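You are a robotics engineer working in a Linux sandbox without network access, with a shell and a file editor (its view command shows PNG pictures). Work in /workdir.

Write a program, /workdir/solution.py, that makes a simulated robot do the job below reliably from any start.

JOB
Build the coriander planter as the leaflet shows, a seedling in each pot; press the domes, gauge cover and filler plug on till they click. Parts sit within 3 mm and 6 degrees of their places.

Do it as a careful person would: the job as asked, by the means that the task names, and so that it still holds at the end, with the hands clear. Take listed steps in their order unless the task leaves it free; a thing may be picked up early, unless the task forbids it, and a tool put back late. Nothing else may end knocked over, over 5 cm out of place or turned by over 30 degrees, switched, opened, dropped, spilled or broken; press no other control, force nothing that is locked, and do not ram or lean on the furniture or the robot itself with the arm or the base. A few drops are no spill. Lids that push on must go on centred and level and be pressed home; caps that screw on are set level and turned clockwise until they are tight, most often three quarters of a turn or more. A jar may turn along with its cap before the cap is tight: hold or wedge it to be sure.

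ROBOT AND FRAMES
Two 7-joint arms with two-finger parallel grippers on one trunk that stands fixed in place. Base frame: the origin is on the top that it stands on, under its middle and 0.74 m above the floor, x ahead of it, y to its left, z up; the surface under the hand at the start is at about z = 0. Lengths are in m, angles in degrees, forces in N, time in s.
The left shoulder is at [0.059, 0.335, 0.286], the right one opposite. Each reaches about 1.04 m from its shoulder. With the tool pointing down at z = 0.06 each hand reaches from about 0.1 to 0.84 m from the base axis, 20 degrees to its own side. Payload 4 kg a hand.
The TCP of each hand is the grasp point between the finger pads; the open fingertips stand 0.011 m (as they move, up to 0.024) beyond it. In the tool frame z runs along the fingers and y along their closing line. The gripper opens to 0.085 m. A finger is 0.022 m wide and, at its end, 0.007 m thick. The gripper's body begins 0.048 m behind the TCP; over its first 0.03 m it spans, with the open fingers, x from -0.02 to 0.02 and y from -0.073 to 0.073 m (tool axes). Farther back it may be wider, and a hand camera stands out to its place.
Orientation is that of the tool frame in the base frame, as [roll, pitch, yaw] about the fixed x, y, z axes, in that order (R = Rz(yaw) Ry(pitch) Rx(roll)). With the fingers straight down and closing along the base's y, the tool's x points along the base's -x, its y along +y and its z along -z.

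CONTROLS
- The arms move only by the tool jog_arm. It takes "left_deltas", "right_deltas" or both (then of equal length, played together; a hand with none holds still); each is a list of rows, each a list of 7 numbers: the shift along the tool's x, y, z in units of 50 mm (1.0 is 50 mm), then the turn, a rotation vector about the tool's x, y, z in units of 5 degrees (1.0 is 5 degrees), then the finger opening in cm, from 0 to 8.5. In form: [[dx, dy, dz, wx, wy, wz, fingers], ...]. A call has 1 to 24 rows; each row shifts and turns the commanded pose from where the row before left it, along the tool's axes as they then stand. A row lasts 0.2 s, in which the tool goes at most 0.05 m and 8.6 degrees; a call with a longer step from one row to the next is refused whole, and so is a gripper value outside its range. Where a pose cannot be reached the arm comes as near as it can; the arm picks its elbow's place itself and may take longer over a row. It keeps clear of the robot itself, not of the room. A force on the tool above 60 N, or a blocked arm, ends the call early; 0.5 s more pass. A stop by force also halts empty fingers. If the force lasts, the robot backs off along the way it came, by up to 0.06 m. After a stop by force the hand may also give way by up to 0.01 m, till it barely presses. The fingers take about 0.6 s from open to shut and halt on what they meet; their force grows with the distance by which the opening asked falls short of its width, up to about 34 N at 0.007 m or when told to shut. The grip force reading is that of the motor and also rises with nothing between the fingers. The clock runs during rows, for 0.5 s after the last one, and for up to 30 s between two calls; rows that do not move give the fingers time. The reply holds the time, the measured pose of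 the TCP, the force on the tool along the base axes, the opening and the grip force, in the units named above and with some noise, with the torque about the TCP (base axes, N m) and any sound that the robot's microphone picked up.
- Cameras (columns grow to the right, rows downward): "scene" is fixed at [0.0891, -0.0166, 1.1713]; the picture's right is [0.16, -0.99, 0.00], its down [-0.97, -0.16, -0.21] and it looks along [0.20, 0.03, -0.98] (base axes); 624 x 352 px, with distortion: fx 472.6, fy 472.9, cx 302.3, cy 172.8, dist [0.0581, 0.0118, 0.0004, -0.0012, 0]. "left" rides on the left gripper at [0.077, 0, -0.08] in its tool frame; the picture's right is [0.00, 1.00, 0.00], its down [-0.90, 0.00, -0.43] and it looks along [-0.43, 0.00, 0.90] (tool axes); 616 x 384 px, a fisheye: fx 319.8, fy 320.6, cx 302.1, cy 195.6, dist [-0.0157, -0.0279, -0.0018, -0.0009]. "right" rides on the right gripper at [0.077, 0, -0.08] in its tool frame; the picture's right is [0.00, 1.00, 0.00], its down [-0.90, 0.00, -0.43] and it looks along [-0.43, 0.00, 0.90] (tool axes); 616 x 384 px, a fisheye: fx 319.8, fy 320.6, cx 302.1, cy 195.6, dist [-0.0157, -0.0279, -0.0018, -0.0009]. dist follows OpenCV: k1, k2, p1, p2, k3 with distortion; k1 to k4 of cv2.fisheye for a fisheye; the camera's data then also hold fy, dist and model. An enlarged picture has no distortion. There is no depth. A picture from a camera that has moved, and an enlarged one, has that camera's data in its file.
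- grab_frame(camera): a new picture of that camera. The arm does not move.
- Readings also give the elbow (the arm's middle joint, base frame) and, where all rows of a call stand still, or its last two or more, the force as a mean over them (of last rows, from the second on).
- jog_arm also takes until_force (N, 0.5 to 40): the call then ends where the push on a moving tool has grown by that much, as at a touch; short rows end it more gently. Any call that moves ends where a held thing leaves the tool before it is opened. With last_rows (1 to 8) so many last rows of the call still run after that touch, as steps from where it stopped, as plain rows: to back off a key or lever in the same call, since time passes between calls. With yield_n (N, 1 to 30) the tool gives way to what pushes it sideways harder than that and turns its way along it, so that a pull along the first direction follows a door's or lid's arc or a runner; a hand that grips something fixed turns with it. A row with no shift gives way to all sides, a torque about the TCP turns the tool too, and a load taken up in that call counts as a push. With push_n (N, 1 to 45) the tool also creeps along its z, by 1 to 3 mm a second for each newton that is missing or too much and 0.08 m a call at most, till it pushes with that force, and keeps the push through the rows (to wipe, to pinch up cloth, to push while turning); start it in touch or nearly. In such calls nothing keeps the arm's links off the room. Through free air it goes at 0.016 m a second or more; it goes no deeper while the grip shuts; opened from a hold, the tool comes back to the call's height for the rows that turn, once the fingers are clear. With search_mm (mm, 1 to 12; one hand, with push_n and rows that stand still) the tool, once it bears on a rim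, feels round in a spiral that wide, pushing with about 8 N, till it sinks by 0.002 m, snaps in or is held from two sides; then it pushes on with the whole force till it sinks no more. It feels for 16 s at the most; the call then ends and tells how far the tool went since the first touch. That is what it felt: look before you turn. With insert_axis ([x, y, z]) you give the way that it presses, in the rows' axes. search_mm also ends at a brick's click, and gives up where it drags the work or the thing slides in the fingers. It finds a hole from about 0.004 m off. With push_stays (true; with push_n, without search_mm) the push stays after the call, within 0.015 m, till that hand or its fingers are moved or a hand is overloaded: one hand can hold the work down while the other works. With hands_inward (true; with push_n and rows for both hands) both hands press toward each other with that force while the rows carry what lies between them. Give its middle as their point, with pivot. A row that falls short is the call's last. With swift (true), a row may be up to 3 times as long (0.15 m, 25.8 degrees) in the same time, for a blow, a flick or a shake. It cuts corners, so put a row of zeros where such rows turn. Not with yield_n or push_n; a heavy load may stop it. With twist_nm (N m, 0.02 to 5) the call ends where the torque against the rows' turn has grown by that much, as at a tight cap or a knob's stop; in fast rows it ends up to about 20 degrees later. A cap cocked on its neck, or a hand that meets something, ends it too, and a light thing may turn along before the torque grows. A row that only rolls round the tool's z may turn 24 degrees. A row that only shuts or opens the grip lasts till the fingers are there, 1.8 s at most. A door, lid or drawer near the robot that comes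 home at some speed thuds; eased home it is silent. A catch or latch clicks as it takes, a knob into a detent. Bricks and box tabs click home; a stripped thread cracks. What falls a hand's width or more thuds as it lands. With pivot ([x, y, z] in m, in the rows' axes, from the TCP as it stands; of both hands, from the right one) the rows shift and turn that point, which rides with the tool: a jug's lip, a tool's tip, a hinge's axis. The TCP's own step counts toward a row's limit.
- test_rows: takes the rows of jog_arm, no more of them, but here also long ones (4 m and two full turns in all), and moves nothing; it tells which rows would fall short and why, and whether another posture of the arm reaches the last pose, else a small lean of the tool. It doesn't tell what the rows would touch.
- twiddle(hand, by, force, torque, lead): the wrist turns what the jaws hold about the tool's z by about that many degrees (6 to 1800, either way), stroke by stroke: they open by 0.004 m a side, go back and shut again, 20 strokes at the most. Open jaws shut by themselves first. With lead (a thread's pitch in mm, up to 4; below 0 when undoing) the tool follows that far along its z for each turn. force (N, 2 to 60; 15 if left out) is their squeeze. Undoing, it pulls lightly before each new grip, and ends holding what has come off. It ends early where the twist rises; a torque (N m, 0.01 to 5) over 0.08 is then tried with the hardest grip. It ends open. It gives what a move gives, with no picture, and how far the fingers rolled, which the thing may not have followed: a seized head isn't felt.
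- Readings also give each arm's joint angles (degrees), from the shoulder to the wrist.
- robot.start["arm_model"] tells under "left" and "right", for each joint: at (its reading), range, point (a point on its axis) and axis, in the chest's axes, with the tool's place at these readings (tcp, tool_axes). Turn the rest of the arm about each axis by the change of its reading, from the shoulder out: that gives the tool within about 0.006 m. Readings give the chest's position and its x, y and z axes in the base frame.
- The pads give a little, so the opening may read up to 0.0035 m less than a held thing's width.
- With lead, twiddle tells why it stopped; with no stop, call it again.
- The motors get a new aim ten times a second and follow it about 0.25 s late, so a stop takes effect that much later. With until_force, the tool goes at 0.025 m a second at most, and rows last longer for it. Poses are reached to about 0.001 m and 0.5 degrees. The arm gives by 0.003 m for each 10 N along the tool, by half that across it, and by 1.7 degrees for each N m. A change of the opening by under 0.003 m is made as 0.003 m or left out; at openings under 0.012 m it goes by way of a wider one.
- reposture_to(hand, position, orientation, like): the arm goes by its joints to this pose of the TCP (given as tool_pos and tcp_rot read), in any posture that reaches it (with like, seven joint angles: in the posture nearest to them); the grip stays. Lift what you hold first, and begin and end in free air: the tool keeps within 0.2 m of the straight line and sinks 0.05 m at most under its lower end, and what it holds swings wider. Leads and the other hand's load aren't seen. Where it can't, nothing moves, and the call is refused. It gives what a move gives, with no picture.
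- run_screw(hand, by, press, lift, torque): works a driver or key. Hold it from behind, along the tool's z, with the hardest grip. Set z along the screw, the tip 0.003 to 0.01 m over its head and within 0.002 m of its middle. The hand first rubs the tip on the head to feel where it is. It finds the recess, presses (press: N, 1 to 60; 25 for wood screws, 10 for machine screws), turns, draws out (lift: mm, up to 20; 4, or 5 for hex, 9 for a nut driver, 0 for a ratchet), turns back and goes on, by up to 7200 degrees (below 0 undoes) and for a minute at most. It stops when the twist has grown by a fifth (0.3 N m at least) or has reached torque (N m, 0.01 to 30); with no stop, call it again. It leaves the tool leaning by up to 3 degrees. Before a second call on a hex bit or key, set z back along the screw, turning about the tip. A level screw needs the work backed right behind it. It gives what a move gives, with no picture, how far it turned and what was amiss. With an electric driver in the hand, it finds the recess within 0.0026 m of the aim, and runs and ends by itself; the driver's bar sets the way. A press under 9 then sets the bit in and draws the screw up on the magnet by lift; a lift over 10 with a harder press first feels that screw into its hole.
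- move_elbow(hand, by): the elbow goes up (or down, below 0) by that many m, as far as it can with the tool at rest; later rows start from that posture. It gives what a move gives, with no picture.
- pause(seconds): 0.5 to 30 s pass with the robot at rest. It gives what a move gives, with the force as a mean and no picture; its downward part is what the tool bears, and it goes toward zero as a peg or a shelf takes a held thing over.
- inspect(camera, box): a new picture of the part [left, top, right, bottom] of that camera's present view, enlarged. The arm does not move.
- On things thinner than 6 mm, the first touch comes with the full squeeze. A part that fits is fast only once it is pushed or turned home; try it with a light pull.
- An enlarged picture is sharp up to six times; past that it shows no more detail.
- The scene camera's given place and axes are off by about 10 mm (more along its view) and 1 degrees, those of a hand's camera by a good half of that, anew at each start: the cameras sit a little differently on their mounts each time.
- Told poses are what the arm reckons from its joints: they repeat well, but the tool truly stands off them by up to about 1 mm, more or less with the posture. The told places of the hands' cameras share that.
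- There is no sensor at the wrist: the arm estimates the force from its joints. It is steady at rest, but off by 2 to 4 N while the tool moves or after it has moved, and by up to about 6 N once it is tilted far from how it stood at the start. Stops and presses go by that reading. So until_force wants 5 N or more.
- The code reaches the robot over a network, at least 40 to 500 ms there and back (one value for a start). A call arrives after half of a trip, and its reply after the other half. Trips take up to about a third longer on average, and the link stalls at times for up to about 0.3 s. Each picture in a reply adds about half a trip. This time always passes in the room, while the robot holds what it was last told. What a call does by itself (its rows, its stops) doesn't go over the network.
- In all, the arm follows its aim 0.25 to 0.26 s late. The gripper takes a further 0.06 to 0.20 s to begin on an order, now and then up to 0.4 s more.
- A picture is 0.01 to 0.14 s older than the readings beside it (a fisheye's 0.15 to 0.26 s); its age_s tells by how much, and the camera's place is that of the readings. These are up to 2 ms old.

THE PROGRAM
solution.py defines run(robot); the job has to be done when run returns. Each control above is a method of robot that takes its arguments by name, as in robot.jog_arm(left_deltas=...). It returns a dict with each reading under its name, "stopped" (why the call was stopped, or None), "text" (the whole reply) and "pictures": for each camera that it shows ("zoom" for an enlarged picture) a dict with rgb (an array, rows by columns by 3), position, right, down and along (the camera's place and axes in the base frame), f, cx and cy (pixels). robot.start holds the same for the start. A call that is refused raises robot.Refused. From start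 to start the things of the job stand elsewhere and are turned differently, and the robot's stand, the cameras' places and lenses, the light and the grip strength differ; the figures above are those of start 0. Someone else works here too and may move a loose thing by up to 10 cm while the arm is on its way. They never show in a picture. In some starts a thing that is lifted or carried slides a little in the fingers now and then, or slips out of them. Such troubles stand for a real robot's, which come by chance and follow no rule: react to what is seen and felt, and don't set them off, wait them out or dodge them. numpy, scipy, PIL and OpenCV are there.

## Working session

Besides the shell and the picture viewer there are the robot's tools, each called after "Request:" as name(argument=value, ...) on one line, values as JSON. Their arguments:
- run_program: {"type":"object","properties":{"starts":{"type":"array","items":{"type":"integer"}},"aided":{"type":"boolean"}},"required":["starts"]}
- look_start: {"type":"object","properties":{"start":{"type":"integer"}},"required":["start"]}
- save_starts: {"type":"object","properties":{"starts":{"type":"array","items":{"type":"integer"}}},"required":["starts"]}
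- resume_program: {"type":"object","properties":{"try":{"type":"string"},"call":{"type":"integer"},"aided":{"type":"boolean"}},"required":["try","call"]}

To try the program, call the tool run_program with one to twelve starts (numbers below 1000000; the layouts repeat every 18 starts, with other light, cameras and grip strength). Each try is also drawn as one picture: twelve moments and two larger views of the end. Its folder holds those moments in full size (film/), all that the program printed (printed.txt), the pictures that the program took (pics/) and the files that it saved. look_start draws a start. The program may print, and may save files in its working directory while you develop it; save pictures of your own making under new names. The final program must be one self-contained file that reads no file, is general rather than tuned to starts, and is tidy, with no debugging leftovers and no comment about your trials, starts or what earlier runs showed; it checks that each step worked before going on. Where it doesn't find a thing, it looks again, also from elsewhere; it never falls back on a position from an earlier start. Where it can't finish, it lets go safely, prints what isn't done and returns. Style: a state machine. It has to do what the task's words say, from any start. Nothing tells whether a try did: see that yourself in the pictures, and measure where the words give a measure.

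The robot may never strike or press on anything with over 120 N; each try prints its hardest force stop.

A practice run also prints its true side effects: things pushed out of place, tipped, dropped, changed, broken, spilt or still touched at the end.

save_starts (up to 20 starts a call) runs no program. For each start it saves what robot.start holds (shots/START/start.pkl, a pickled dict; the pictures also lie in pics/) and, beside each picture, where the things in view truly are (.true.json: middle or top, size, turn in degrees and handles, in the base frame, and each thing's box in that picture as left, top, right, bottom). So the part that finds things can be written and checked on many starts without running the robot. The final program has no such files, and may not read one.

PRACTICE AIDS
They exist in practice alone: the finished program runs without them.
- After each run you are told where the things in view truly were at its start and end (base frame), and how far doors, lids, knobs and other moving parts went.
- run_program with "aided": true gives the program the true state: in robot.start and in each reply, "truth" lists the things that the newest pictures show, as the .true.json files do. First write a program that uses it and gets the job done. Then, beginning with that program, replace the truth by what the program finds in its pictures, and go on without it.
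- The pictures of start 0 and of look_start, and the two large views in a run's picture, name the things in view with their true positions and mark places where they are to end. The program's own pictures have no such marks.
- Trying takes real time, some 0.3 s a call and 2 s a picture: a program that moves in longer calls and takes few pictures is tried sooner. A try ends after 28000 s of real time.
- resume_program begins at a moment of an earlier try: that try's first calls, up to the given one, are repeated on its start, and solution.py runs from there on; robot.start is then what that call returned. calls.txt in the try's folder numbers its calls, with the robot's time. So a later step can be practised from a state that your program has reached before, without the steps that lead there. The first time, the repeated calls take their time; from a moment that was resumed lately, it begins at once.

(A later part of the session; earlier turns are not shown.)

```bash
cd /workdir && cat src/e_vision.py
```

```text
# ---------------------------------------------------------------- seeing

# For each colour: weights of log red, green and blue, scaled so that a clear edge against the surroundings makes a step of 1.
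CUES = {"orange": (2.5, -2, -0.5), "red": (1.5, -1.5, 0), "green": (-1.2, 2.4, -1.2), "blue": (0, -2.4, 2.4), "teal": (-2, 1, 1),
        "brown": (2.5, -3, -0.5), "black": (-0.7, -0.7, -0.7), "white": (0.8, 0.8, 0.8), "milky": (1, -2, 7), "grey": (5, -8, 3), "": (0, 0, 0)}


def camera_pose(picture):
    axes = np.stack([picture["right"], picture["down"], picture["along"]], 1)
    return Pose(np.array(picture["position"], float), Rotation.from_matrix(axes).as_matrix())


def sample(image, uv):
    return cv2.remap(image, np.ascontiguousarray(uv, np.float32), None, cv2.INTER_LINEAR)


class View:
    """An enlarged picture of a hand's camera, with the solids that stood in its way."""

    def __init__(self, picture, arm, blockers):
        self.arm, self.blockers = arm, blockers
        self.told, self.f = camera_pose(picture), picture["f"]
        self.centre = np.array([picture["cx"], picture["cy"]], np.float32)
        self.image = cv2.GaussianBlur(picture["rgb"].astype(np.float32), (0, 0), 0.8) + 10
        self.size = np.array(self.image.shape[1::-1])

    @property
    def camera(self):
        return self.told.nudged(self.arm.correction)

    def pixels(self, local):
        return local[..., :2] * (self.f / np.maximum(local[..., 2:], 0.01)) + self.centre

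    def project(self, points):
        return self.pixels(self.camera.local(points))

    def frames(self, points, border=0):
        uv = self.project(points)
        return ((uv > border) & (uv < self.size - 1 - border)).all(-1)

    def normals(self, points, tangents):
        along = unit(self.project(points + tangents * MM) - self.project(points))
        return np.stack([along[:, 1], -along[:, 0]], 1)

    def free_ground(self, solids, height=0.035, step=8):
        """A mask of where the picture shows the level plane at that height."""
        camera = self.camera
        uv = np.stack(np.meshgrid(*[(np.arange(n // step) + 0.5) * step for n in self.size]), -1)
        rays = np.dstack([(uv - self.centre) / self.f, np.ones(uv.shape[:2])]) @ camera.R.T
        ground = camera.p + rays * ((height - camera.p[2]) / np.minimum(rays[..., 2:], -0.05))
        free = ~hidden(self.blockers + solids, ground.reshape(-1, 3), camera.p).reshape(uv.shape[:2])
        return cv2.resize(np.float32(free), tuple(self.size))

    def cue(self, colour, blur):
        return cv2.GaussianBlur(np.log(self.image) @ np.float32(CUES[colour]), (0, 0), blur)

    def stands_out(self, colour, free, layers, reach):
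        """Which points of a grid lie, in any of its layers, within reach of a small patch of the colour."""
        scale = self.f / self.camera.p[2]
        patches = cv2.morphologyEx(self.cue(colour, 0.003 * scale), cv2.MORPH_TOPHAT, np.ones((int(0.08 * scale),) * 2))
        patches = cv2.dilate(patches * free, np.ones((int(2 * reach * scale),) * 2))
        return np.max([sample(patches, self.project(layer)) for layer in layers], 0) > 0.6

    def slopes(self, colour, blur, free):
        """Where the colour's cue falls off, each edge as a vector no longer than 1; and where the view is free."""
        slope = np.dstack(np.gradient(self.cue(colour, blur))[::-1]) * np.float32(-2.5 * blur)
        slope /= np.sqrt((slope ** 2).sum(-1, keepdims=True) + 0.3)
        return np.dstack([slope * free[..., None], free])


def outline(kind, eye, count):
    """About so many points of the outline that an eye sees, their tangents and their pieces' numbers, in the kind's frame.

    Points with more of the same colour beside them get the number -1."""
    view = frame_about(unit(UP * kind.height / 2 - eye))

    def flat(points):
        seen = (points - eye) @ view
        return 1000 * seen[:, :2] / np.maximum(seen[:, 2:], 0.01)

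    loops = []
    for piece in kind.pieces:
        order = cv2.convexHull(np.float32(flat(piece.points)), returnPoints=False)[:, 0]
        loops.append(piece.points[np.append(order, order[0])[::-1 if piece.opening else 1]])
    runs = [np.append(0, np.cumsum(np.linalg.norm(np.diff(loop, axis=0), axis=1))) for loop in loops]
    spacing = sum(run[-1] for run in runs) / count
    found = []
    for i, (piece, loop, run) in enumerate(zip(kind.pieces, loops, runs)):
        n = int(max(run[-1] / spacing, count / 20, 4))
        at = (np.arange(n) + 0.5) * run[-1] / n
        j = np.searchsorted(run, at) - 1
        tangents = unit(loop[j + 1] - loop[j])
        points = loop[j] + tangents * (at - run[j])[:, None]
        number = np.full(n, i)
        for other, border in zip(kind.pieces, loops):
            if kind.round and other is not piece and other.colour == piece.colour != "":
                beside, border = flat(points + unit(np.cross(tangents, points - eye)) * MM), flat(border)
                a, b = np.diff(border, axis=0), beside[:, None] - border[:-1]
                number[(a[:, 0] * b[..., 1] > a[:, 1] * b[..., 0]).all(1)] = -1
        keep = piece.side * (np.cross(tangents, UP) * (eye - points)).sum(1) >= 0
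        found.append((points[keep], tangents[keep], number[keep]))
    points, tangents, pieces = map(np.concatenate, zip(*found))
    keep = ~hidden(kind.opaque, points, eye)
    return points[keep], tangents[keep], pieces[keep]


@dataclass
class Edges:
    """The edges that a view shows near a thing's outline."""
    view: View
    points: np.ndarray
    normals: np.ndarray
    found: np.ndarray
    offset: np.ndarray
    strength: np.ndarray
    colour: np.ndarray
    pieces: np.ndarray
    scale: float


def find_edges(view, thing, window, solids, count=120):
    """Looks across the thing's outline, this far to both sides, for the clearest edge."""
    eye = view.camera.p
    points, tangents, pieces = outline(thing.kind, thing.pose.local(eye), count)
    placed = thing.pose.apply(points)
    scale = view.f / np.linalg.norm(thing.middle - eye)
    reach = max(window * scale, 3.0)
    keep = view.frames(placed, reach / 2 + 3) & ~hidden(view.blockers + solids, placed + 1.5 * MM * unit(eye - placed), eye)
    if keep.sum() < 8:
        return None
    uv, normals = view.project(placed[keep]), view.normals(placed[keep], tangents[keep] @ thing.pose.R.T)
    step = max(reach / 14, 0.5)
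    across = np.arange(-int(reach / step) - 2, int(reach / step) + 3) * step
    lines = uv[:, None] + across[:, None] * normals[:, None]
    aside = normals[:, None, ::-1] * (1, -1) * np.clip(0.0007 * scale, 1.2, 2.5)
    values = np.mean([sample(view.image, np.clip(lines + k * aside, 0, view.size - 1)) for k in range(-2, 3)], 0)
    drop = (values[:, :-4] - values[:, 4:]) / values.mean(1, keepdims=True)
    cues = np.array([CUES[piece.colour] for piece in thing.kind.pieces] + [CUES[""]])[pieces[keep]]
    signed = (drop * cues[:, None]).sum(-1)
    plain = np.linalg.norm(drop, axis=-1)
    across = across[2:-2]
    merit = plain * (1 + np.tanh(4 * signed) * 0.6) * np.exp(-0.5 * (across / reach) ** 2)
    rows, best = np.arange(len(uv)), np.clip(merit.argmax(1), 1, len(across) - 2)
    a, b, c = (plain[rows, best + k] for k in (-1, 0, 1))
    offset = across[best] + step * np.clip(0.5 * (a - c) / np.minimum(a - 2 * b + c, -1e-6), -1, 1)
    colour = np.where(cues.any(1), signed[rows, best], np.nan)
    return Edges(view, points[keep], normals, uv + offset[:, None] * normals, offset, b, colour, pieces[keep], scale)


@dataclass
class Guess:
    """A thing's pose, with how far it may be off: three shifts (mm) and three turns (degrees) along a frame's axes."""
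    thing: Thing
    frame: Pose
    spread: tuple

    def moved(self, step):
        return self.frame.nudged(step) @ self.frame.inverse() @ self.thing.pose


def refine(guesses, views, windows, solids=(), calibrating=None):
    """Moves the guesses onto the edges in the views, through ever narrower windows (mm); may also correct an arm's camera."""
    spread = np.array([guess.spread for guess in guesses] + [(8, 8, 8, 1, 1, 1)] * bool(calibrating)) * np.repeat([MM, np.pi / 180], 3)
    free, x = np.flatnonzero(spread), np.zeros(spread.shape)
    if calibrating:
        x[-1] = calibrating.correction

    def misses(x):
        poses = [guess.moved(step) for guess, step in zip(guesses, x)]
        cameras = {view: view.told.nudged(x[-1]) for view in views} if calibrating else fixed
        return np.concatenate([((e.view.pixels(cameras[e.view].local(poses[i].apply(e.points))) - e.found) * e.normals).sum(1) for i, e in seen])

    fixed = {view: view.camera for view in views}
    for window in windows:
        seen = [(i, find_edges(view, Thing(guess.thing.kind, guess.moved(x[i])), window * MM, list(solids)))
                for i, guess in enumerate(guesses) for view in views]
        seen = [(i, e) for i, e in seen if e]
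        if not seen:
            break
        width = np.concatenate([np.full(len(e.offset), max(window * MM * e.scale / 5, 0.6)) for _, e in seen])
        trust = np.concatenate([np.minimum(e.strength / 0.08, 1) ** 2 for _, e in seen]) / width ** 2 / 8
        miss = misses(x)
        J = np.stack([misses(x + 1e-5 * (np.arange(x.size) == k).reshape(x.shape)) - miss for k in free], 1) / 1e-5
        prior, change = 1 / spread.flat[free] ** 2, np.zeros(len(free))
        for soft in (4, 2, 1, 1, 1):
            weight = trust / (1 + ((miss + J @ change) / (width * soft)) ** 2) ** 2
            change = -np.linalg.solve((J.T * weight) @ J + np.diag(prior), (J.T * weight) @ miss + prior * x.flat[free])
        x.flat[free] += change
        if calibrating:
            calibrating.correction = x[-1].copy()
    return [replace(guess.thing, pose=guess.moved(step)) for guess, step in zip(guesses, x)]


def support(thing, views, solids=()):
    """The share of the thing's outline that the views show, colour by colour, and how many views' worth of it lay open."""
    seen = [e for e in (find_edges(view, thing, 3 * MM, list(solids)) for view in views) if e]
    if not seen:
        return 0.0, 0.0
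    hits = np.concatenate([(np.abs(e.offset) < max(0.7 * MM * e.scale, 1.2)) * np.clip(e.strength / 0.03 - 0.5, 0, 1)
                           * np.where(np.isnan(e.colour), 1, np.clip(0.25 + e.colour * 4, 0, 1)) for e in seen])
    pieces = np.concatenate([e.pieces for e in seen])
    colours = np.array([piece.colour for piece in thing.kind.pieces])[pieces[pieces >= 0]]
    groups = [hits[pieces >= 0][colours == colour] for colour in set(colours)]
    weights = [min(len(group), 25 * len(seen)) for group in groups]
    return sum(w * group.mean() for w, group in zip(weights, groups)) / (sum(weights) + 2), len(hits) / 100


def search(kind, views, spots, step, groups, count):
    """For each group of bearings the likeliest poses of a kind over a grid of spots; views come with their masks of free ground."""
    bearings = sum(groups, [])
    colours = np.array([piece.colour for piece in kind.pieces] + [""])
    likely = np.full(spots.shape[:2], not kind.round)
    for view, free in views if kind.round else []:
        layers = [spots + UP * min(kind.height * 0.8, 0.09), spots + UP * 0.015]
        likely |= view.stands_out(colours[colours != ""][-1], free, layers, 0.026 if kind in (COVER, FLOAT) else 0.008)
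    likely &= spots[..., 2] >= 0
    cells = np.argwhere(likely)
    tiles = cells // 20 @ (1000, 1)
    total, seen = np.zeros((2, len(cells), len(bearings)), np.float32)
    for view, free in views:
        camera = view.camera
        slopes = {colour: view.slopes(colour, 0.55 * step * view.f / camera.p[2], free) for colour in set(colours) - {""}}
        shown = view.frames(spots[likely], -30)
        for tile in np.unique(tiles[shown]):
            chosen = np.flatnonzero(shown & (tiles == tile))
            places = spots[tuple(cells[chosen].T)]
            middle, local = places.mean(0), np.float32(camera.local(places))
            outlines = [rough_outline(posed(kind, middle + UP * height, R), camera.p) for R, height in bearings]
            points, tangents, pieces = map(np.concatenate, zip(*outlines))
            owners = np.repeat(np.eye(len(bearings), dtype=np.float32), [len(one[0]) for one in outlines], 0)
            for colour, image in slopes.items():
                own = colours[pieces] == colour
                if own.any():
                    normals = np.float32(view.normals(points[own], tangents[own]))
                    values = sample(image, view.pixels(local[:, None] + np.float32((points[own] - middle) @ camera.R)))
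                    total[chosen] += (values[..., 0] * normals[:, 0] + values[..., 1] * normals[:, 1]) @ owners[own]
                    seen[chosen] += values[..., 2] @ owners[own]
    found = []
    scores = np.split(total / (np.maximum(seen, 40) + 10), np.cumsum([len(group) for group in groups]), 1)
    for group, score in zip(groups, scores):
        best = np.zeros(likely.shape, np.float32)
        best[likely] = score.max(1)
        peaks = np.flatnonzero(((best >= cv2.dilate(best, np.ones((7, 7)))) & (best > 0.2))[likely])
        peaks = peaks[np.argsort(-best[likely][peaks])][:count]
        found += [posed(kind, spots[tuple(cells[i])] + UP * group[k][1], group[k][0]) for i, k in zip(peaks, score[peaks].argmax(1))]
    return found


def grid(low, high, step, ground):
    spots = np.stack(np.meshgrid(*[np.arange(a, b, step) for a, b in zip(low[:2], high[:2])], [0.0], indexing="ij"), -1)[:, :, 0]
    spots[..., 2] = ground(spots)
    return spots


def posed(kind, middle, R):
    return Thing(kind, Pose(middle - R[:, 2] * kind.height / 2, R))


@lru_cache(maxsize=None)
def stock_outline(kind, slope, remove, round_about):
    eye = turn(UP, round_about) @ turn(EY, slope) @ UP * 1.3 ** remove + UP * kind.height / 2
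    return outline(kind, eye, 120 if not kind.round else 48 + 16 * (len(kind.pieces) - 1))


def rough_outline(thing, eye):
    """The outline in the base frame, taken from a stock of outlines for similar views."""
    kind, pose = thing.kind, thing.pose
    x, y, z = pose.local(eye) - UP * kind.height / 2
    slope, about = np.degrees(np.arctan2(np.hypot(x, y), z)), np.degrees(np.arctan2(y, x))
    remove = round(np.log(np.sqrt(x * x + y * y + z * z)) / np.log(1.3))
    if kind.round:
        pose, about = Pose(pose.p, pose.R @ turn(UP, about)), 0
    points, tangents, pieces = stock_outline(kind, round(slope / 6) * 6, remove, round(about / 30) * 30)
    return pose.apply(points), tangents @ pose.R.T, pieces
```

```bash
cd /workdir && cat src/e_x_find.py
```

```text
# ---------------------------------------------------------------- finding things

LIKELY, SURE = 0.41, 0.62
CLEAR = {TANK: 0.3, DECK: 0.5}


def bearings_of(kind):
    """The ways in which a part may rest: standing, and lying."""
    pitch, height = LYING[kind]
    return [[(np.eye(3), kind.height / 2)] + [(turn(EY, 180), kind.height / 2)] * (kind in FLAT_TOPPED),
            [(turn(UP, a) @ turn(EY, pitch), height) for a in range(0, 180 if kind is WICK else 360, 15)]]


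def is_lying(thing):
    return bool(abs(thing.pose.axis[2]) < 0.8)


def air_under(thing, ground):
    skin = thing.pose.apply(thing.kind.skin)
    return (skin[:, 2] - ground(skin)).min()


def resting(thing, ground):
    """The part set down on the ground under it, as a guess."""
    kind, axis = thing.kind, thing.pose.axis
    if thing.perched:
        return Guess(thing, thing.pose, (3, 3, 5, 6, 6, 0))
    if not kind.round:
        return Guess(thing, thing.pose, (20, 20, 0.7, 0.2, 0.2, 5))
    if is_lying(thing):
        if np.ptp(ground(thing.pose.apply(kind.skin))) > MM:
            tipped = [posed(kind, thing.middle, R @ thing.pose.R) for R in turn(unit(np.cross(UP, axis)), np.arange(-20, 21, 2.0))]
            thing = max(tipped, key=lambda one: air_under(one, ground))
        over, spread = air_under(thing, ground) + (kind is not WICK) * MM, (20, 20, 3, 0, 8, 30)
    else:
        thing, spread = posed(kind, thing.middle, np.eye(3) if axis[2] > 0 else turn(EY, 180)), (20, 20, 0.7, 0.3, 0.3, 0)
        over = thing.middle[2] - kind.height / 2 - ground(thing.middle[None])[0]
    thing = Thing(kind, thing.pose.shifted(-UP * over))
    return Guess(thing, Pose(thing.middle, turn(UP, heading_of(axis))), spread)


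def fit_resting(thing, views, ground, solids):
    """The part fitted to the views, with the belief that they give."""
    views = [view for view in views if view.frames(thing.middle, -20)]
    solids = near(solids, thing.middle, 0.15)
    for windows in ((8, 5), (3, 2, 1.5)):
        thing, = refine([resting(thing, ground)], views, windows, solids)
    share, amount = support(thing, views, solids)
    usual = thing.pose.axis[2] > (0.8 if thing.kind is PLUG else -0.8)
    return replace(thing, belief=share * min(1.0, 0.4 + amount) * (1.0 if usual else 0.85))


def variants(guess):
    """The pose, and those that look much like it."""
    flip = turn(UP, 180) if is_lying(guess) else turn(EY, 180)
    others = [flip @ guess.pose.R] * (guess.kind in FLAT_TOPPED) + [np.eye(3)] * (guess.kind is PLUG and is_lying(guess))
    return [guess] + [posed(guess.kind, guess.middle, R) for R in others]


def near(solids, point, distance):
    return [solid for solid in solids if solid.distance(point[None])[0] < distance]


def overlap(thing, solids):
    """Whether the part would reach well into any of the solids."""
    core = thing.middle + (thing.pose.apply(thing.kind.skin) - thing.middle) * 0.5
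    return clearance(solids, np.c_[core, np.zeros(len(core))]) < 0


def in_plain_view(thing, views, solids):
    points = thing.points()
    return any((view.frames(points, 5) & ~hidden(view.blockers + solids, points + 0.02 * unit(view.camera.p - points), view.camera.p)).mean() > 0.85
               for view in views)


def take_stock(scene, views, low, high, aimed_at=()):
    """Brings the list of loose parts up to date between two corners, from views of that area."""
    doubted = [part for part in scene.loose if part.kind.round and ((part.middle[:2] > low) & (part.middle[:2] < high)).all()
               and (part in aimed_at or in_plain_view(part, views, scene.standing([part])))]
    found = [fit_resting(one, views, scene.ground, scene.solids([part])) for part in doubted for one in variants(part)]
    scene.loose = [part for part in scene.loose if part not in doubted]
    solids, taken = scene.solids(), scene.standing(holders=False)
    masked = [(view, view.free_ground(taken)) for view in views]
    barred = {kind: [bounds(scene.leaflet)] + [bounds(scene.seats[0].part)] * (kind is not WICK) for kind in LYING}
    for kind in LYING:
        if scene.wanted(kind):
            spots = grid(low, high, 0.005, scene.ground)
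            probes = np.insert(spots + 0.014 * UP, 3, 0.005, -1)[:, :, None]
            spots[clearance(taken + barred[kind], probes) < 0, 2] = -1
            guesses = search(kind, masked, spots, 0.005, bearings_of(kind), 2 + min(2 * scene.wanted(kind), len(views)))
            found += [fit_resting(one, views, scene.ground, solids) for guess in guesses for one in variants(guess)]
    for part in found:
        part.belief -= 0.12 * sum(other.kind is part.kind and np.linalg.norm(other.middle - part.middle) < 0.015 for other in scene.mirages)
    for part in sorted(found, key=lambda part: -part.belief):
        missing = sum(other.kind is part.kind for other in scene.loose) < scene.wanted(part.kind)
        if part.belief > (LIKELY if missing else SURE) and (part.perched or not overlap(part, taken + barred[part.kind])):
            scene.loose.append(part)
            taken = taken + part.solids()


def find_perched(seat, views, scene):
    """The part that has stopped part way in the seat, or None."""
    leans = [np.eye(3)] + [turn(heading(towards), 15) for towards in range(0, 360, 60)]
    guesses = [Thing(seat.kind, seat.pose(above) @ Pose(np.zeros(3), lean), perched=True)
               for above in np.arange(0, seat.entry + 4, 8) for lean in leans]
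    best = max((fit_resting(guess, views, scene.ground, scene.standing()) for guess in guesses), key=lambda fit: fit.belief)
    return best if best.belief > LIKELY + 0.05 else None


def is_planted(pot, view):
    """Whether the view shows something in the pot's mouth, which is much darker than its rim when empty."""
    mouth, rim = (pot.pose.apply(points) for points in (np.vstack([circle(0, 0, 58, r, 12) for r in (4, 8, 12)]), circle(0, 0, 51, 21.5)))
    shown = view.frames(mouth, 3) & ~hidden(view.blockers, mouth, view.camera.p)
    inside, around = (np.median(sample(view.image, view.project(points)[None]).max(-1)) for points in (mouth, rim))
    return shown.mean() > 0.8 and inside > 0.72 * around


def find_fixture(kind, views, middle, reach, height, solids=(), yaws=range(0, 360, 6)):
    """The board, the tank or the deck, roughly, from a search round a point."""
    masked = [(view, view.free_ground(list(solids))) for view in views]
    bearings = [(turn(UP, yaw), kind.height / 2) for yaw in yaws]
    found = search(kind, masked, grid(middle[:2] - reach, middle[:2] + reach, 0.01, lambda spots: height), 0.01, [bearings], 1)
    if not found:
        raise Setback(f"the {kind.name} is not in view")
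    return found[0]


def level_guess(thing, spread=20):
    return Guess(thing, thing.pose, (spread, spread, 0.05, 0.03, 0.03, spread / 4))


def right_way_round(thing, views, solids=()):
    """The tank or the deck fitted to the views, as it is or end for end about its own middle or that of its stations."""
    ways = [Pose(np.zeros(3), np.eye(3))] + [Pose(2 * about * MM * EX, turn(UP, 180)) for about in (0, np.mean(STATIONS))]
    fits = [refine([level_guess(Thing(thing.kind, thing.pose @ way))], views, (20, 12, 7, 4, 2, 1.5), solids)[0] for way in ways]
    for fit in fits:
        fit.belief = support(fit, views, solids)[0]
    return max(fits, key=lambda fit: fit.belief)


def find_again(thing, views, solids, strictness=1.0):
    """The tank or the deck fitted to the views, also if it has been moved."""
    fit = right_way_round(thing, views, solids)
    if fit.belief < CLEAR[thing.kind] * strictness:
        fit = right_way_round(find_fixture(thing.kind, views, thing.middle, 0.14, thing.pose.p[2], solids), views, solids)
    if fit.belief < CLEAR[thing.kind] * strictness:
        raise Setback(f"the {thing.kind.name} is not seen clearly")
    return fit


def calibrate(arm, views, fixtures):
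    """Finds how the hand's camera sits, and the fixtures' poses with it."""
    for windows in ((20, 12, 7, 4, 2), (12, 7, 4, 2, 1.5), (4, 2, 1.5, 1.5)):
        fixtures = refine([level_guess(fixture) for fixture in fixtures], views, windows, calibrating=arm)
        fixtures = [right_way_round(fixture, views) for fixture in fixtures]
    if any(fixture.belief < CLEAR[fixture.kind] for fixture in fixtures):
        arm.correction = np.zeros(6)
        raise Setback("the tank and the deck are not seen clearly")
    return fixtures


def bounds(thing):
    """A box round the whole of a thing."""
    points = np.vstack([piece.points for piece in thing.kind.pieces])
    return box(*np.stack([points.min(0), points.max(0)], 1) / MM).moved(thing.pose)


def find_board(views, fixtures):
    """The board under the tank and the deck."""
    solids = [bounds(fixture).grown(0.012) for fixture in fixtures]
    board = find_fixture(BOARD, views, np.mean([fixture.middle for fixture in fixtures], 0), 0.11, 0, solids, range(-6, 7, 2))
    return refine([level_guess(board)], views, (15, 8, 4, 2), solids)[0]


def find_leaflet(views, board):
    """The leaflet, which leans on its stand beyond the board."""
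    leaflet = find_fixture(LEAFLET, views, board.pose.apply(0.2 * EX), 0.15, 0, yaws=range(-12, 13, 3))
    return refine([level_guess(leaflet)], views, (15, 8, 4, 2))[0]
```

```bash
cd /workdir && cat src/b_kin.py src/f_arm.py
```

```text
# ---------------------------------------------------------------- kinematics

def zyz(R):
    """Both sets of z-y-z angles of a stack of rotations, in degrees: shape (..., 2, 3)."""
    a = np.degrees(np.arctan2(R[..., 1, 2], R[..., 0, 2]))
    b = np.degrees(np.arccos(np.clip(R[..., 2, 2], -1, 1)))
    c = np.degrees(np.arctan2(R[..., 2, 1], -R[..., 2, 0]))
    return np.stack([np.stack([a, b, c], -1), np.stack([a + 180, -b, c + 180], -1)], -2)


class Chain:
    """One arm's joints, from the model that the robot tells."""

    def __init__(self, start, hand):
        model = start["arm_model"][hand]
        chest = Pose(np.array(start["chest position"]), np.array(start["chest axes"]).T)
        self.limits = np.array(model["range"])
        self.axes = unit(np.array(model["axis"]) @ chest.R.T)
        self.points = chest.apply(model["point"])
        self.tool = chest @ Pose(np.array(model["tcp"]), Rotation.from_matrix(np.array(model["tool_axes"]).T).as_matrix())
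        p, R, axes, points = self.forward(-np.array(model["at"]))
        self.tool, self.axes, self.points = Pose(p, R), axes, points
        self.signs = np.sign(axes[:, 1] + axes[:, 2])
        self.shoulder = np.array([*points[0, :2], points[1, 2]])
        self.upper, self.fore, self.hand = np.diff([points[1, 2], points[3, 2], points[5, 2], p[2]])

    def forward(self, q):
        """TCP, tool axes, joint axes and joint points for one posture or a stack of them."""
        q = np.asarray(q, float)
        R = np.broadcast_to(np.eye(3), q.shape[:-1] + (3, 3))
        t = np.zeros(q.shape[:-1] + (3,))
        axes, points = [], []
        for i, (axis, point) in enumerate(zip(self.axes, self.points)):
            axes.append(R @ axis)
            points.append(R @ point + t)
            R = R @ turn(axis, q[..., i])
            t = points[-1] - R @ point
        return R @ self.tool.p + t, R @ self.tool.R, np.stack(axes, -2), np.stack(points, -2)

    def pose(self, q):
        return Pose(*self.forward(q)[:2])

    def margin(self, q):
        """Degrees left to the nearest joint limit or to a straight elbow; the elbow's bend is foreseen well and may come closer."""
        left = np.minimum(q - self.limits[:, 0], self.limits[:, 1] - q) * (1, 1, 1, 3, 1, 1, 1)
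        return np.minimum(left.min(-1), q[..., 3] - 10)

    def settle(self, q, p, R, rounds=3):
        """The nearest postures that reach the poses, as the arm itself would take them, and how far they miss."""
        q = np.array(q, float)
        for _ in range(rounds):
            at, axes_at, axes, points = self.forward(q)
            D = R @ np.swapaxes(axes_at, -1, -2)
            w = 0.5 * np.stack([D[..., 2, 1] - D[..., 1, 2], D[..., 0, 2] - D[..., 2, 0], D[..., 1, 0] - D[..., 0, 1]], -1)
            miss = np.concatenate([p - at, w], -1)
            J = np.concatenate([np.cross(axes, at[..., None, :] - points), axes], -1)
            step = J @ np.linalg.solve(np.swapaxes(J, -1, -2) @ J + 1e-5 * np.eye(6), miss[..., None])
            q += np.clip(np.degrees(step[..., 0]), -25, 25)
        return q, np.linalg.norm(miss * [1, 1, 1, 0.2, 0.2, 0.2], axis=-1)

    def follow(self, q, poses):
        """Postures along a line of poses from one posture or a stack, and whether each follows it smoothly."""
        q = np.array(q, float)
        path, good = [], np.ones(q.shape[:-1], bool)
        for pose in poses:
            new, miss = self.settle(q, pose.p, pose.R)
            good &= (miss < 0.001) & (np.abs(new - q).max(-1) < 22)
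            path.append(new)
            q = new
        return np.stack(path, -2), good

    def postures(self, p, R, swivels=np.arange(-90, 91, 15.0)):
        """Rough postures for a stack of poses, shape (poses, choices, 7); NaN where out of reach."""
        line = p - self.hand * R[..., 2] - self.shoulder
        d = np.linalg.norm(line, axis=-1)[:, None, None]
        n = unit(line)[:, None]
        along = (self.upper ** 2 - self.fore ** 2 + d ** 2) / (2 * d)
        off = np.sqrt(np.maximum(self.upper ** 2 - along ** 2, 1e-9))
        up = unit(UP - n * n[..., 2:] + 1e-6)
        s = np.radians(swivels)[:, None]
        upper = unit(along * n + off * (np.cos(s) * up + np.sin(s) * np.cross(n, up)))
        fore = unit(line[:, None] - self.upper * upper)
        hinge = unit(np.cross(upper, fore))
        q = np.zeros((len(p), len(swivels), 2, 2, 7))
        q[..., :3] = zyz(np.stack([np.cross(hinge, upper), hinge, upper], -1))[:, :, :, None]
        q[..., 3] = np.degrees(np.arccos(np.clip((upper * fore).sum(-1), -1, 1)))[:, :, None, None]
        q[..., 4:] = zyz(np.stack([np.cross(hinge, fore), hinge, fore], -2) @ (R @ self.tool.R.T)[:, None])[:, :, None]
        q = (q * self.signs + 180) % 360 - 180
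        q[np.abs(along[:, 0, 0]) >= self.upper] = np.nan
        return q.reshape(len(p), -1, 7)



# ---------------------------------------------------------------- moving an arm

OPEN = 0.085
JOINT_MARGIN = 10
TRANSIT_ROOMS = (0.025, 0.009)
GIVE = 0.0003
PAD = 0.011
LINK, ELBOW = 0.055, 0.085
# How a part may have moved in the fingers, by itself or when pushed: across and along them (mm), and round their closing line (degrees).
SLIDES = [(x, z, 0) for x in (0, 2.5, -2.5) for z in (0, 4, 7, 10, 14)] + [(x, 6, pitch) for x in (0, 5, -5) for pitch in (0, 10, -10)]
SHOVES = [(0, -z, pitch) for z in range(0, 26, 4) for pitch in (0, 6, -6, 12, -12)]


def swing(a, b, way=0):
    """Poses on a straight line from a to b that turn about the vertical the short way, or else the long way."""
    D = b.R @ a.R.T
    twist = np.degrees(np.arctan2(D[1, 0] - D[0, 1], D[0, 0] + D[1, 1]))
    twist -= 360 * np.sign(twist) * way
    w = to_rotvec(a.R.T @ turn(UP, -twist) @ b.R)
    n = int(max(1, np.ceil(np.linalg.norm(b.p - a.p) / 0.045), np.ceil(np.hypot(twist, np.degrees(np.linalg.norm(w))) / 7.5)))
    return [Pose(a.p + (b.p - a.p) * t, turn(UP, twist * t) @ a.R @ from_rotvec(w * t)) for t in np.arange(1, n + 1) / n]


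def raised(pose, height):
    return pose.shifted(UP * max(0.0, height - pose.p[2]))


def backed_off(tool, by):
    return tool.shifted(-by * tool.axis)


def stacked(poses):
    return np.array([pose.p for pose in poses]), np.array([pose.R for pose in poses])


@dataclass
class Route:
    """A way through free air: tool poses to jog along, then postures to go through, then poses again."""
    leave: list
    postures: list
    arrive: list


class Arm:
    def __init__(self, robot, hand, scene):
        self.robot, self.hand, self.scene = robot, hand, scene
        self.chain = Chain(robot.start, hand)
        self.side = np.sign(self.chain.shoulder[1])
        self.other = None
        self.load = self.hold = None
        self.opening, self.clicked, self.shunned = OPEN, False, []
        self.read(robot.start)
        self.lens = robot.start["pictures"][hand]
        self.mount = self.pose.inverse() @ camera_pose(self.lens)
        self.correction = np.zeros(6)
        foot = self.chain.shoulder * (1, 1, 0)
        self.column = [rod(foot, foot + 0.22 * UP, 0.047), rod(foot + 0.2 * UP, foot + 0.34 * UP, 0.066)]
        self.guard = [solid.grown(by) for solid, by in zip(self.column, (0.0125, 0.005))]

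    def read(self, reply):
        self.reply = reply
        self.q = np.array(reply[self.hand + "_joint angles"])
        self.pose = Pose(np.array(reply[self.hand + "_tool_pos"]),
                         Rotation.from_euler("xyz", reply[self.hand + "_tcp_rot"], degrees=True).as_matrix())
        self.gap = reply[self.hand + "_finger_gap"]
        self.force = np.array(reply[self.hand + "_contact_force"])
        self.clicked |= any(word in str(reply.get("heard")) for word in ("snap", "click"))

    # What the arm takes up.

    def link_balls(self, q):
        points = self.chain.forward(q)[3]
        t = np.linspace(0, 1, 8)[:, None]
        line = [points[..., i, None, :] * (1 - t) + points[..., j, None, :] * t for i, j in ((1, 3), (3, 5), (5, 6))]
        centres = np.concatenate([line[0][..., 2:, :], line[1], line[2][..., 1:5, :]], -2)
        radii = np.where(np.arange(centres.shape[-2]) == 5, ELBOW, LINK)
        return np.concatenate([centres, np.broadcast_to(radii[:, None], centres.shape[:-1] + (1,))], -1)

    def tool_balls(self, opening=None):
        balls = hand_balls(self.gap if opening is None or self.load else opening)
        return np.vstack([balls, carried(self.load.kind.balls, self.load.pose.p, self.load.pose.R)]) if self.load else balls

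    def links(self):
        points = self.chain.forward(self.q)[3]
        return self.column + [rod(points[i], points[j], LINK).grown(0.002) for i, j in ((1, 3), (3, 5), (5, 6))]

    def body(self):
        return self.links() + [solid.moved(self.pose) for solid in (peg(0, 0, (-150, 25), 75), peg(60, 0, (-180, -70), 50))]

    def obstacles(self):
        return self.scene.solids() + self.other.body() + self.other.guard

    def room(self, q, balls, solids):
        """Least room round the hand and the links, in each of the postures."""
        p, R = self.chain.forward(q)[:2]
        return np.minimum(clearance(solids + self.guard, carried(balls, p, R)), clearance(solids, self.link_balls(q)))

    # Planning.

    def effort(self, p, R):
        """How awkward each of the poses is to take from the present posture; infinite where out of reach."""
        q = self.chain.postures(p, R, np.arange(-60, 61, 20.0))
        margin, travel = self.chain.margin(q), np.abs(q - self.q)
        elbow = self.chain.forward(np.nan_to_num(q))[3][..., 3, :]
        room = clearance(self.scene.walls(), np.insert(elbow, 3, ELBOW, -1)[..., None, :])
        cost = (travel.max(-1) + travel.sum(-1) / 4) / 200 + np.maximum(30 - margin, 0) / 15 + np.maximum(0.55 - elbow[..., 2], 0) * 5
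        cost += np.maximum(20 - np.abs(q[..., 5]), 0) / 20 + (0.05 - room) * 15
        return np.where((margin > JOINT_MARGIN - 3) & (room > 0), cost, np.inf).min(-1)

    def reaches_down(self, points):
        """Whether the hand can work at each of the points with its fingers straight down."""
        points = np.reshape(points, (-1, 3))
        R = np.broadcast_to(tool_down(180), (len(points), 3, 3))
        return np.all([self.chain.margin(self.chain.postures(points + UP * up, R, np.zeros(1))).max(-1) > JOINT_MARGIN + 1
                       for up in (0, 0.03, 0.1)], 0)

    def traces(self, q, poses):
        """The postures along the poses, or None where the arm would come near a limit or drop its elbow."""
        path, good = self.chain.follow(q, poses)
        least = min(JOINT_MARGIN, self.chain.margin(q) - 0.5)
        fine = good and self.chain.margin(path).min() > least and self.chain.margin(path[-1]) > JOINT_MARGIN
        return path if fine else None

    def can_go_on(self, q, stops, solids):
        """Whether the arm can follow straight lines through the stops with its links clear."""
        poses = [pose for a, b in zip(stops, stops[1:]) for pose in between(a, b, 0.03, 6)]
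        path = self.traces(q, poses or stops)
        return path is not None and clearance(solids, self.link_balls(path)).min() > 0.012

    def elbow_droop(self, q):
        """How far the elbow is swivelled from its highest place, in degrees."""
        shoulder, elbow, wrist = self.chain.forward(q)[3][[1, 3, 5]]
        line = unit(wrist - shoulder)
        return angle_between(np.cross(line, elbow - shoulder), np.cross(line, UP))

    def route(self, stops, opening, by_joints, room):
        """A clear way to the first of the stops, from where the others can be reached; None if there is none."""
        solids, balls, goal = self.obstacles(), self.tool_balls(opening), stops[0]
        end = clearance(solids + self.guard, carried(balls, goal.p, goal.R))
        needed = min(room, end - 0.002, self.room(self.q, balls, solids) - 0.002)
        find = self.joint_route if by_joints else self.jog_route
        return find(stops, solids, lambda path: self.room(path, balls, solids).min() > needed)

    def jog_route(self, stops, solids, is_clear):
        goal = stops[0]
        for height, detour in ((0, False), (0.16, False), (0.23, False), (0.32, False), (0.32, True)):
            a, b = raised(self.pose, height), raised(goal, height)
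            for way in (0, 1):
                across = swing(a, b, way)
                if detour:
                    half = across[len(across) // 2]
                    via = Pose(np.array([0.38, np.clip(half.p[1], -0.3, 0.3), height]), half.R)
                    across = swing(a, via) + swing(via, b)
                poses = (swing(self.pose, a) if a.p[2] > self.pose.p[2] else []) + across + (swing(b, goal) if b.p[2] > goal.p[2] else [])
                path = self.traces(self.q, poses)
                if path is not None and self.elbow_droop(path[-1]) < 40 and is_clear(path) and self.can_go_on(path[-1], stops, solids):
                    return Route(poses, [], [])
        return None

    def joint_route(self, stops, solids, is_clear):
        goal = stops[0]
        for lift, height in ((0.25, 0.25), (0.36, 0.36), (0.16, 0.16), (0, 0.25), (0.25, 0)):
            leave, top = swing(self.pose, raised(self.pose, lift)), raised(goal, height)
            out, smooth = self.chain.follow(self.q, leave)
            if not smooth or self.chain.margin(out).min() < min(JOINT_MARGIN / 2, self.chain.margin(self.q) - 0.5):
                continue
            q = self.chain.postures(top.p[None], top.R[None])[0]
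            q, miss = self.chain.settle(q[self.chain.margin(q) > JOINT_MARGIN], top.p, top.R, 6)
            q = q[miss < 0.001]
            cost = np.abs(q - out[-1]).max(-1) / 4 + [self.elbow_droop(one) for one in q] - np.minimum(self.chain.margin(q), 30)
            for end in q[np.argsort(cost)[:6]]:
                arrive = swing(top, goal)
                down = self.traces(end, arrive)
                line = np.linspace(out[-1], end, int(np.abs(end - out[-1]).max() / 5) + 2)
                if down is not None and is_clear(np.vstack([out, line, down])) and self.can_go_on(down[-1], stops, solids):
                    return Route(leave, self.legs(line), arrive)
        return None

    def legs(self, line):
        """The fewest postures that cut a line of postures into legs on which the tool keeps near a straight line."""
        p = self.chain.forward(line)[0]
        for count in range(1, 6):
            cuts = np.linspace(0, len(line) - 1, count + 1).astype(int)
            if all(p[i:j + 1, 2].min() > min(p[i, 2], p[j, 2]) - 0.02
                   and np.linalg.norm(p[i:j + 1] - np.linspace(p[i], p[j], j + 1 - i), axis=1).max() < 0.15 for i, j in zip(cuts, cuts[1:])):
                break
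        return list(line[cuts[1:]])

    def misgivings(self, tool):
        """A cost for going again where the arm has already failed."""
        return sum(2 for other in self.shunned if np.abs(tool.p - other.p).max() < 0.03 and apart(tool, other)[1] < 28)

    def costs(self, options, opening, solids):
        """What each of the (cost, stops, tag) options costs in all; infinite where it is out of reach or among the solids."""
        stops = list(zip(*[stops for _, stops, _ in options]))
        costs = np.array([cost + self.misgivings(stops[0]) for cost, stops, _ in options], float)
        costs[clearance(solids + self.guard, carried(self.tool_balls(opening), *stacked(stops[0]))) < 0.003] = np.inf
        for poses in stops:
            costs[clearance(solids, carried(np.array([[0, 0, -self.chain.hand, LINK]]), *stacked(poses))) < 0.011] = np.inf
        return costs + np.max([self.effort(*stacked(poses)) for poses in stops], 0)

    def first_reachable(self, options, opening=None, tries=10):
        """The cheapest option to which there is a route, as (route, stops, tag); or None."""
        if not options:
            return None
        costs = self.costs(options, opening, self.obstacles())
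        order = [i for i in np.argsort(costs) if np.isfinite(costs[i])]
        order = order[:tries // 2] + order[tries // 2::max(1, len(order) // tries)][:tries]
        ways = [(costs[i] + 1.5 * by_joints + 6 * (room < TRANSIT_ROOMS[0]), i, by_joints, room)
                for i in order for by_joints in (False, True) for room in TRANSIT_ROOMS]
        for _, i, by_joints, room in sorted(ways):
            route = self.route(options[i][1], opening, by_joints, room)
            if route:
                return (route, *options[i][1:])
        return None

    # Moving.

    def rows(self, poses):
        rows, at = [], self.pose
        for pose in poses:
            step = at.inverse() @ pose
            rows.append([*map(float, step.p / 0.05), *map(float, np.degrees(to_rotvec(step.R)) / 5), round(self.opening * 100, 3)])
            at = pose
        return rows

    def play(self, rows, **options):
        """Plays the rows; True if they ran to their end."""
        for i in range(0, len(rows), 24):
            self.read(self.robot.jog_arm(**{self.hand + "_deltas": rows[i:i + 24]}, **options))
            self.check_load()
            if self.reply["stopped"]:
                return False
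        return True

    def check_load(self):
        if self.load and self.gap < 0.6 * self.hold.width:
            self.load = None
            raise Setback(f"the {self.hand} hand lost its part")

    def jog(self, poses, **options):
        return self.play(self.rows(poses), **options)

    def still(self, count, **options):
        return self.play([[0, 0, 0, 0, 0, 0, round(self.opening * 100, 3)]] * count, **options)

    def follow(self, poses):
        """Jogs along the poses, and makes up for a small miss at their end."""
        if not poses:
            return
        if self.jog(poses + poses[-1:]) and not self.is_at(poses[-1]) and np.linalg.norm(self.force) < 8:
            self.jog(between(self.pose, poses[-1], 0.01, 4))
        if self.reply["stopped"] or not self.is_at(poses[-1]):
            raise Setback(f"the {self.hand} arm stopped on its way ({self.reply['stopped'] or 'it fell short'})")

    def is_at(self, pose):
        distance, angle = apart(pose, self.pose)
        return distance < 0.005 and angle < 2.3

    def line(self, goal, step=0.03):
        self.follow(between(self.pose, goal, step, 7))

    def feel(self, goal, step, force):
        """Moves to the goal, unless it meets something first; True if it did not."""
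        return self.jog(between(self.pose, goal, step, 3), until_force=force)

    def push(self, force, count, **options):
        """Pushes along the fingers for so many rows and eases off again."""
        self.still(count, push_n=force, **options)
        for _ in range(3):
            if -self.force @ self.pose.axis > 5:
                self.jog([self.pose.shifted(GIVE * (self.force @ self.pose.axis + 2) * self.pose.axis)])

    def fingers(self, opening):
        self.opening = opening
        self.still(2)

    def would_reach(self, goal):
        """Whether the robot itself finds the straight line to the goal in reach."""
        rows = self.rows(between(self.pose, goal, 0.02, 7))
        return "fall short" not in self.robot.test_rows(**{self.hand + "_deltas": rows})["text"]

    def travel(self, route, opening=None):
        if opening is not None and not self.load:
            self.opening = opening
        self.follow(route.leave)
        for q in route.postures:
            self.take_posture(q)
        self.follow(route.arrive)

    def take_posture(self, q, halvings=3):
        """Goes by the joints to a posture; in shorter legs where the robot will not do it in one."""
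        pose = self.chain.pose(q)
        angles = Rotation.from_matrix(pose.R).as_euler("xyz", degrees=True)
        try:
            self.read(self.robot.reposture_to(hand=self.hand, position=pose.p.tolist(), orientation=angles.tolist(), like=q.tolist()))
        except self.robot.Refused:
            if not halvings:
                raise Setback(f"the {self.hand} arm refused a change of posture")
            for part_way in ((self.q + q) / 2, q):
                self.take_posture(part_way, halvings - 1)
        self.check_load()
        if np.abs(self.q - q).max() > 15:
            raise Setback(f"the {self.hand} arm took another posture than planned")

    def go_to_any(self, options, opening=None):
        """Travels to the best of the options and returns its stops and tag."""
        best = self.first_reachable(options, opening)
        if best is None:
            raise Setback(f"the {self.hand} arm finds no clear way")
        route, stops, tag = best
        self.shunned.append(stops[0])
        self.travel(route, opening)
        self.shunned.pop()
        return stops, tag

    def parking(self):
        out = turn(UP, 25 if self.side > 0 else -10)
        spot = self.chain.shoulder * (1, 1, 0) + out @ (0.5, 0, 0.74)
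        return [(0, [Pose(spot, out @ turn(EY, -60) @ tool_down(yaw))], None) for yaw in range(60, 301, 30)]

    def park(self):
        """Lifts the hand out of the other arm's way."""
        if not any(self.is_at(stops[0]) for _, stops, _ in self.parking()):
            self.go_to_any(self.parking())

    # Holding a part.

    def take(self, part, hold):
        """Notes the part as held; a round one with its y along the fingers' closing line."""
        pose = hold.tool.inverse() @ part.pose
        self.hold, self.load = hold, Thing(part.kind, Pose(pose.p, frame_about(pose.axis)) if part.kind.round else pose)

    def held(self):
        return Thing(self.load.kind, self.pose @ self.load.pose)

    def tool_for(self, goal):
        """The tool pose, nearest to the present one, that puts the held part at the goal."""
        held = self.held().pose
        return Pose(goal.p, righting(held.axis, goal.axis) @ held.R if self.load.kind.round else goal.R) @ self.load.pose.inverse()

    def measure_load(self, view, solids=(), slips=SLIDES):
        """Finds where the part sits in the fingers."""
        kind = self.load.kind
        pads = self.pose @ Pose(UP * (fingertip(self.gap) - PAD), np.eye(3))
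        guess, fits = Guess(self.held(), pads, (3, 0.7, 2, 0.7, 4, 0.7)), []
        for x, z, pitch in slips:
            slipped = Thing(GRIPPED.get(kind, kind), guess.moved([x * MM, 0, z * MM, 0, np.radians(pitch), 0]))
            fits += refine([replace(guess, thing=slipped)], [view], (2.5, 1.5, 1, 0.8), solids)
            share, amount = support(fits[-1], [view], solids)
            fits[-1].belief = share * min(1.0, amount / 0.3)
            if fits[0].belief > SURE:
                break
        fit = max(fits, key=lambda fit: fit.belief - min(0.14, np.dot(apart(fit.pose, guess.thing.pose), (25, 0.015))))
        if fit.belief > 0.3:
            self.load = Thing(kind, self.pose.inverse() @ fit.pose, fit.belief)

    def let_go(self, retreat):
        self.load = None
        self.fingers(min(OPEN, max(self.gap, self.hold.width - 0.002) + 0.011))
        self.line(backed_off(self.pose, retreat), 0.015)

    # Looking.

    def camera(self):
        return (self.pose @ self.mount).nudged(self.correction)

    def look_at(self, target, distance, leans=(0, 15, 30), without=(), unlike=()):
        """Takes a picture from where the target lies open, leaning as little as it can, and from another side than the given views."""
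        options, solids = [], self.scene.standing(without) + self.other.body() + self.column
        around = target + 0.04 * heading(np.arange(0, 360, 45)) + 0.02 * UP
        for lean, towards in [(lean, towards) for lean in leans for towards in range(0, 360, 60 if lean else 360)]:
            back = turn(UP, towards) @ turn(EY, lean) @ UP
            R, eye = frame_about(-back), target + distance * back
            cost = lean / 25 + 3 * hidden(solids, around, eye).mean()
            cost += sum(max(0, 28 - angle_between(back, view.camera.p - target)) / 5 for view in unlike)
            tools = [Pose(eye, R @ turn(UP, roll)) @ self.mount.inverse() for roll in range(0, 360, 20)]
            options += [(cost + max(0, angle_between(tool.axis, -UP) - 30) / 30, [tool], None) for tool in tools]
        self.go_to_any(options, OPEN)
        view = self.snap()
        view.blockers += self.held().solids() if self.load else []
        return view

    def snap(self, points=None):
        """An enlarged picture round the points, or of the whole middle of the view."""
        height, width = self.lens["rgb"].shape[:2]
        centre, half = np.array([width, height]) / 2, height / 2
        if points is not None:
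            q = self.camera().local(points)
            off = np.arctan2(np.hypot(q[:, 0], q[:, 1]), q[:, 2])[:, None]
            uv = unit(q[:, :2]) * off * self.lens["f"] + (self.lens["cx"], self.lens["cy"])
            half = np.clip(np.ptp(uv, axis=0).max() / 2 + 12, 52, half)
            centre = np.clip((uv.min(0) + uv.max(0)) / 2, half, (width - half, height - half))
        reply = self.robot.inspect(camera=self.hand, box=[int(v) for v in (*(centre - half), *(centre + half))])
        blockers = [solid.moved(self.pose).grown(0.002) for solid in finger_solids(self.gap)]
        return View(reply["pictures"]["zoom"], self, blockers + [solid.grown(0.008) for solid in self.links()[:3] + self.other.body()])
```

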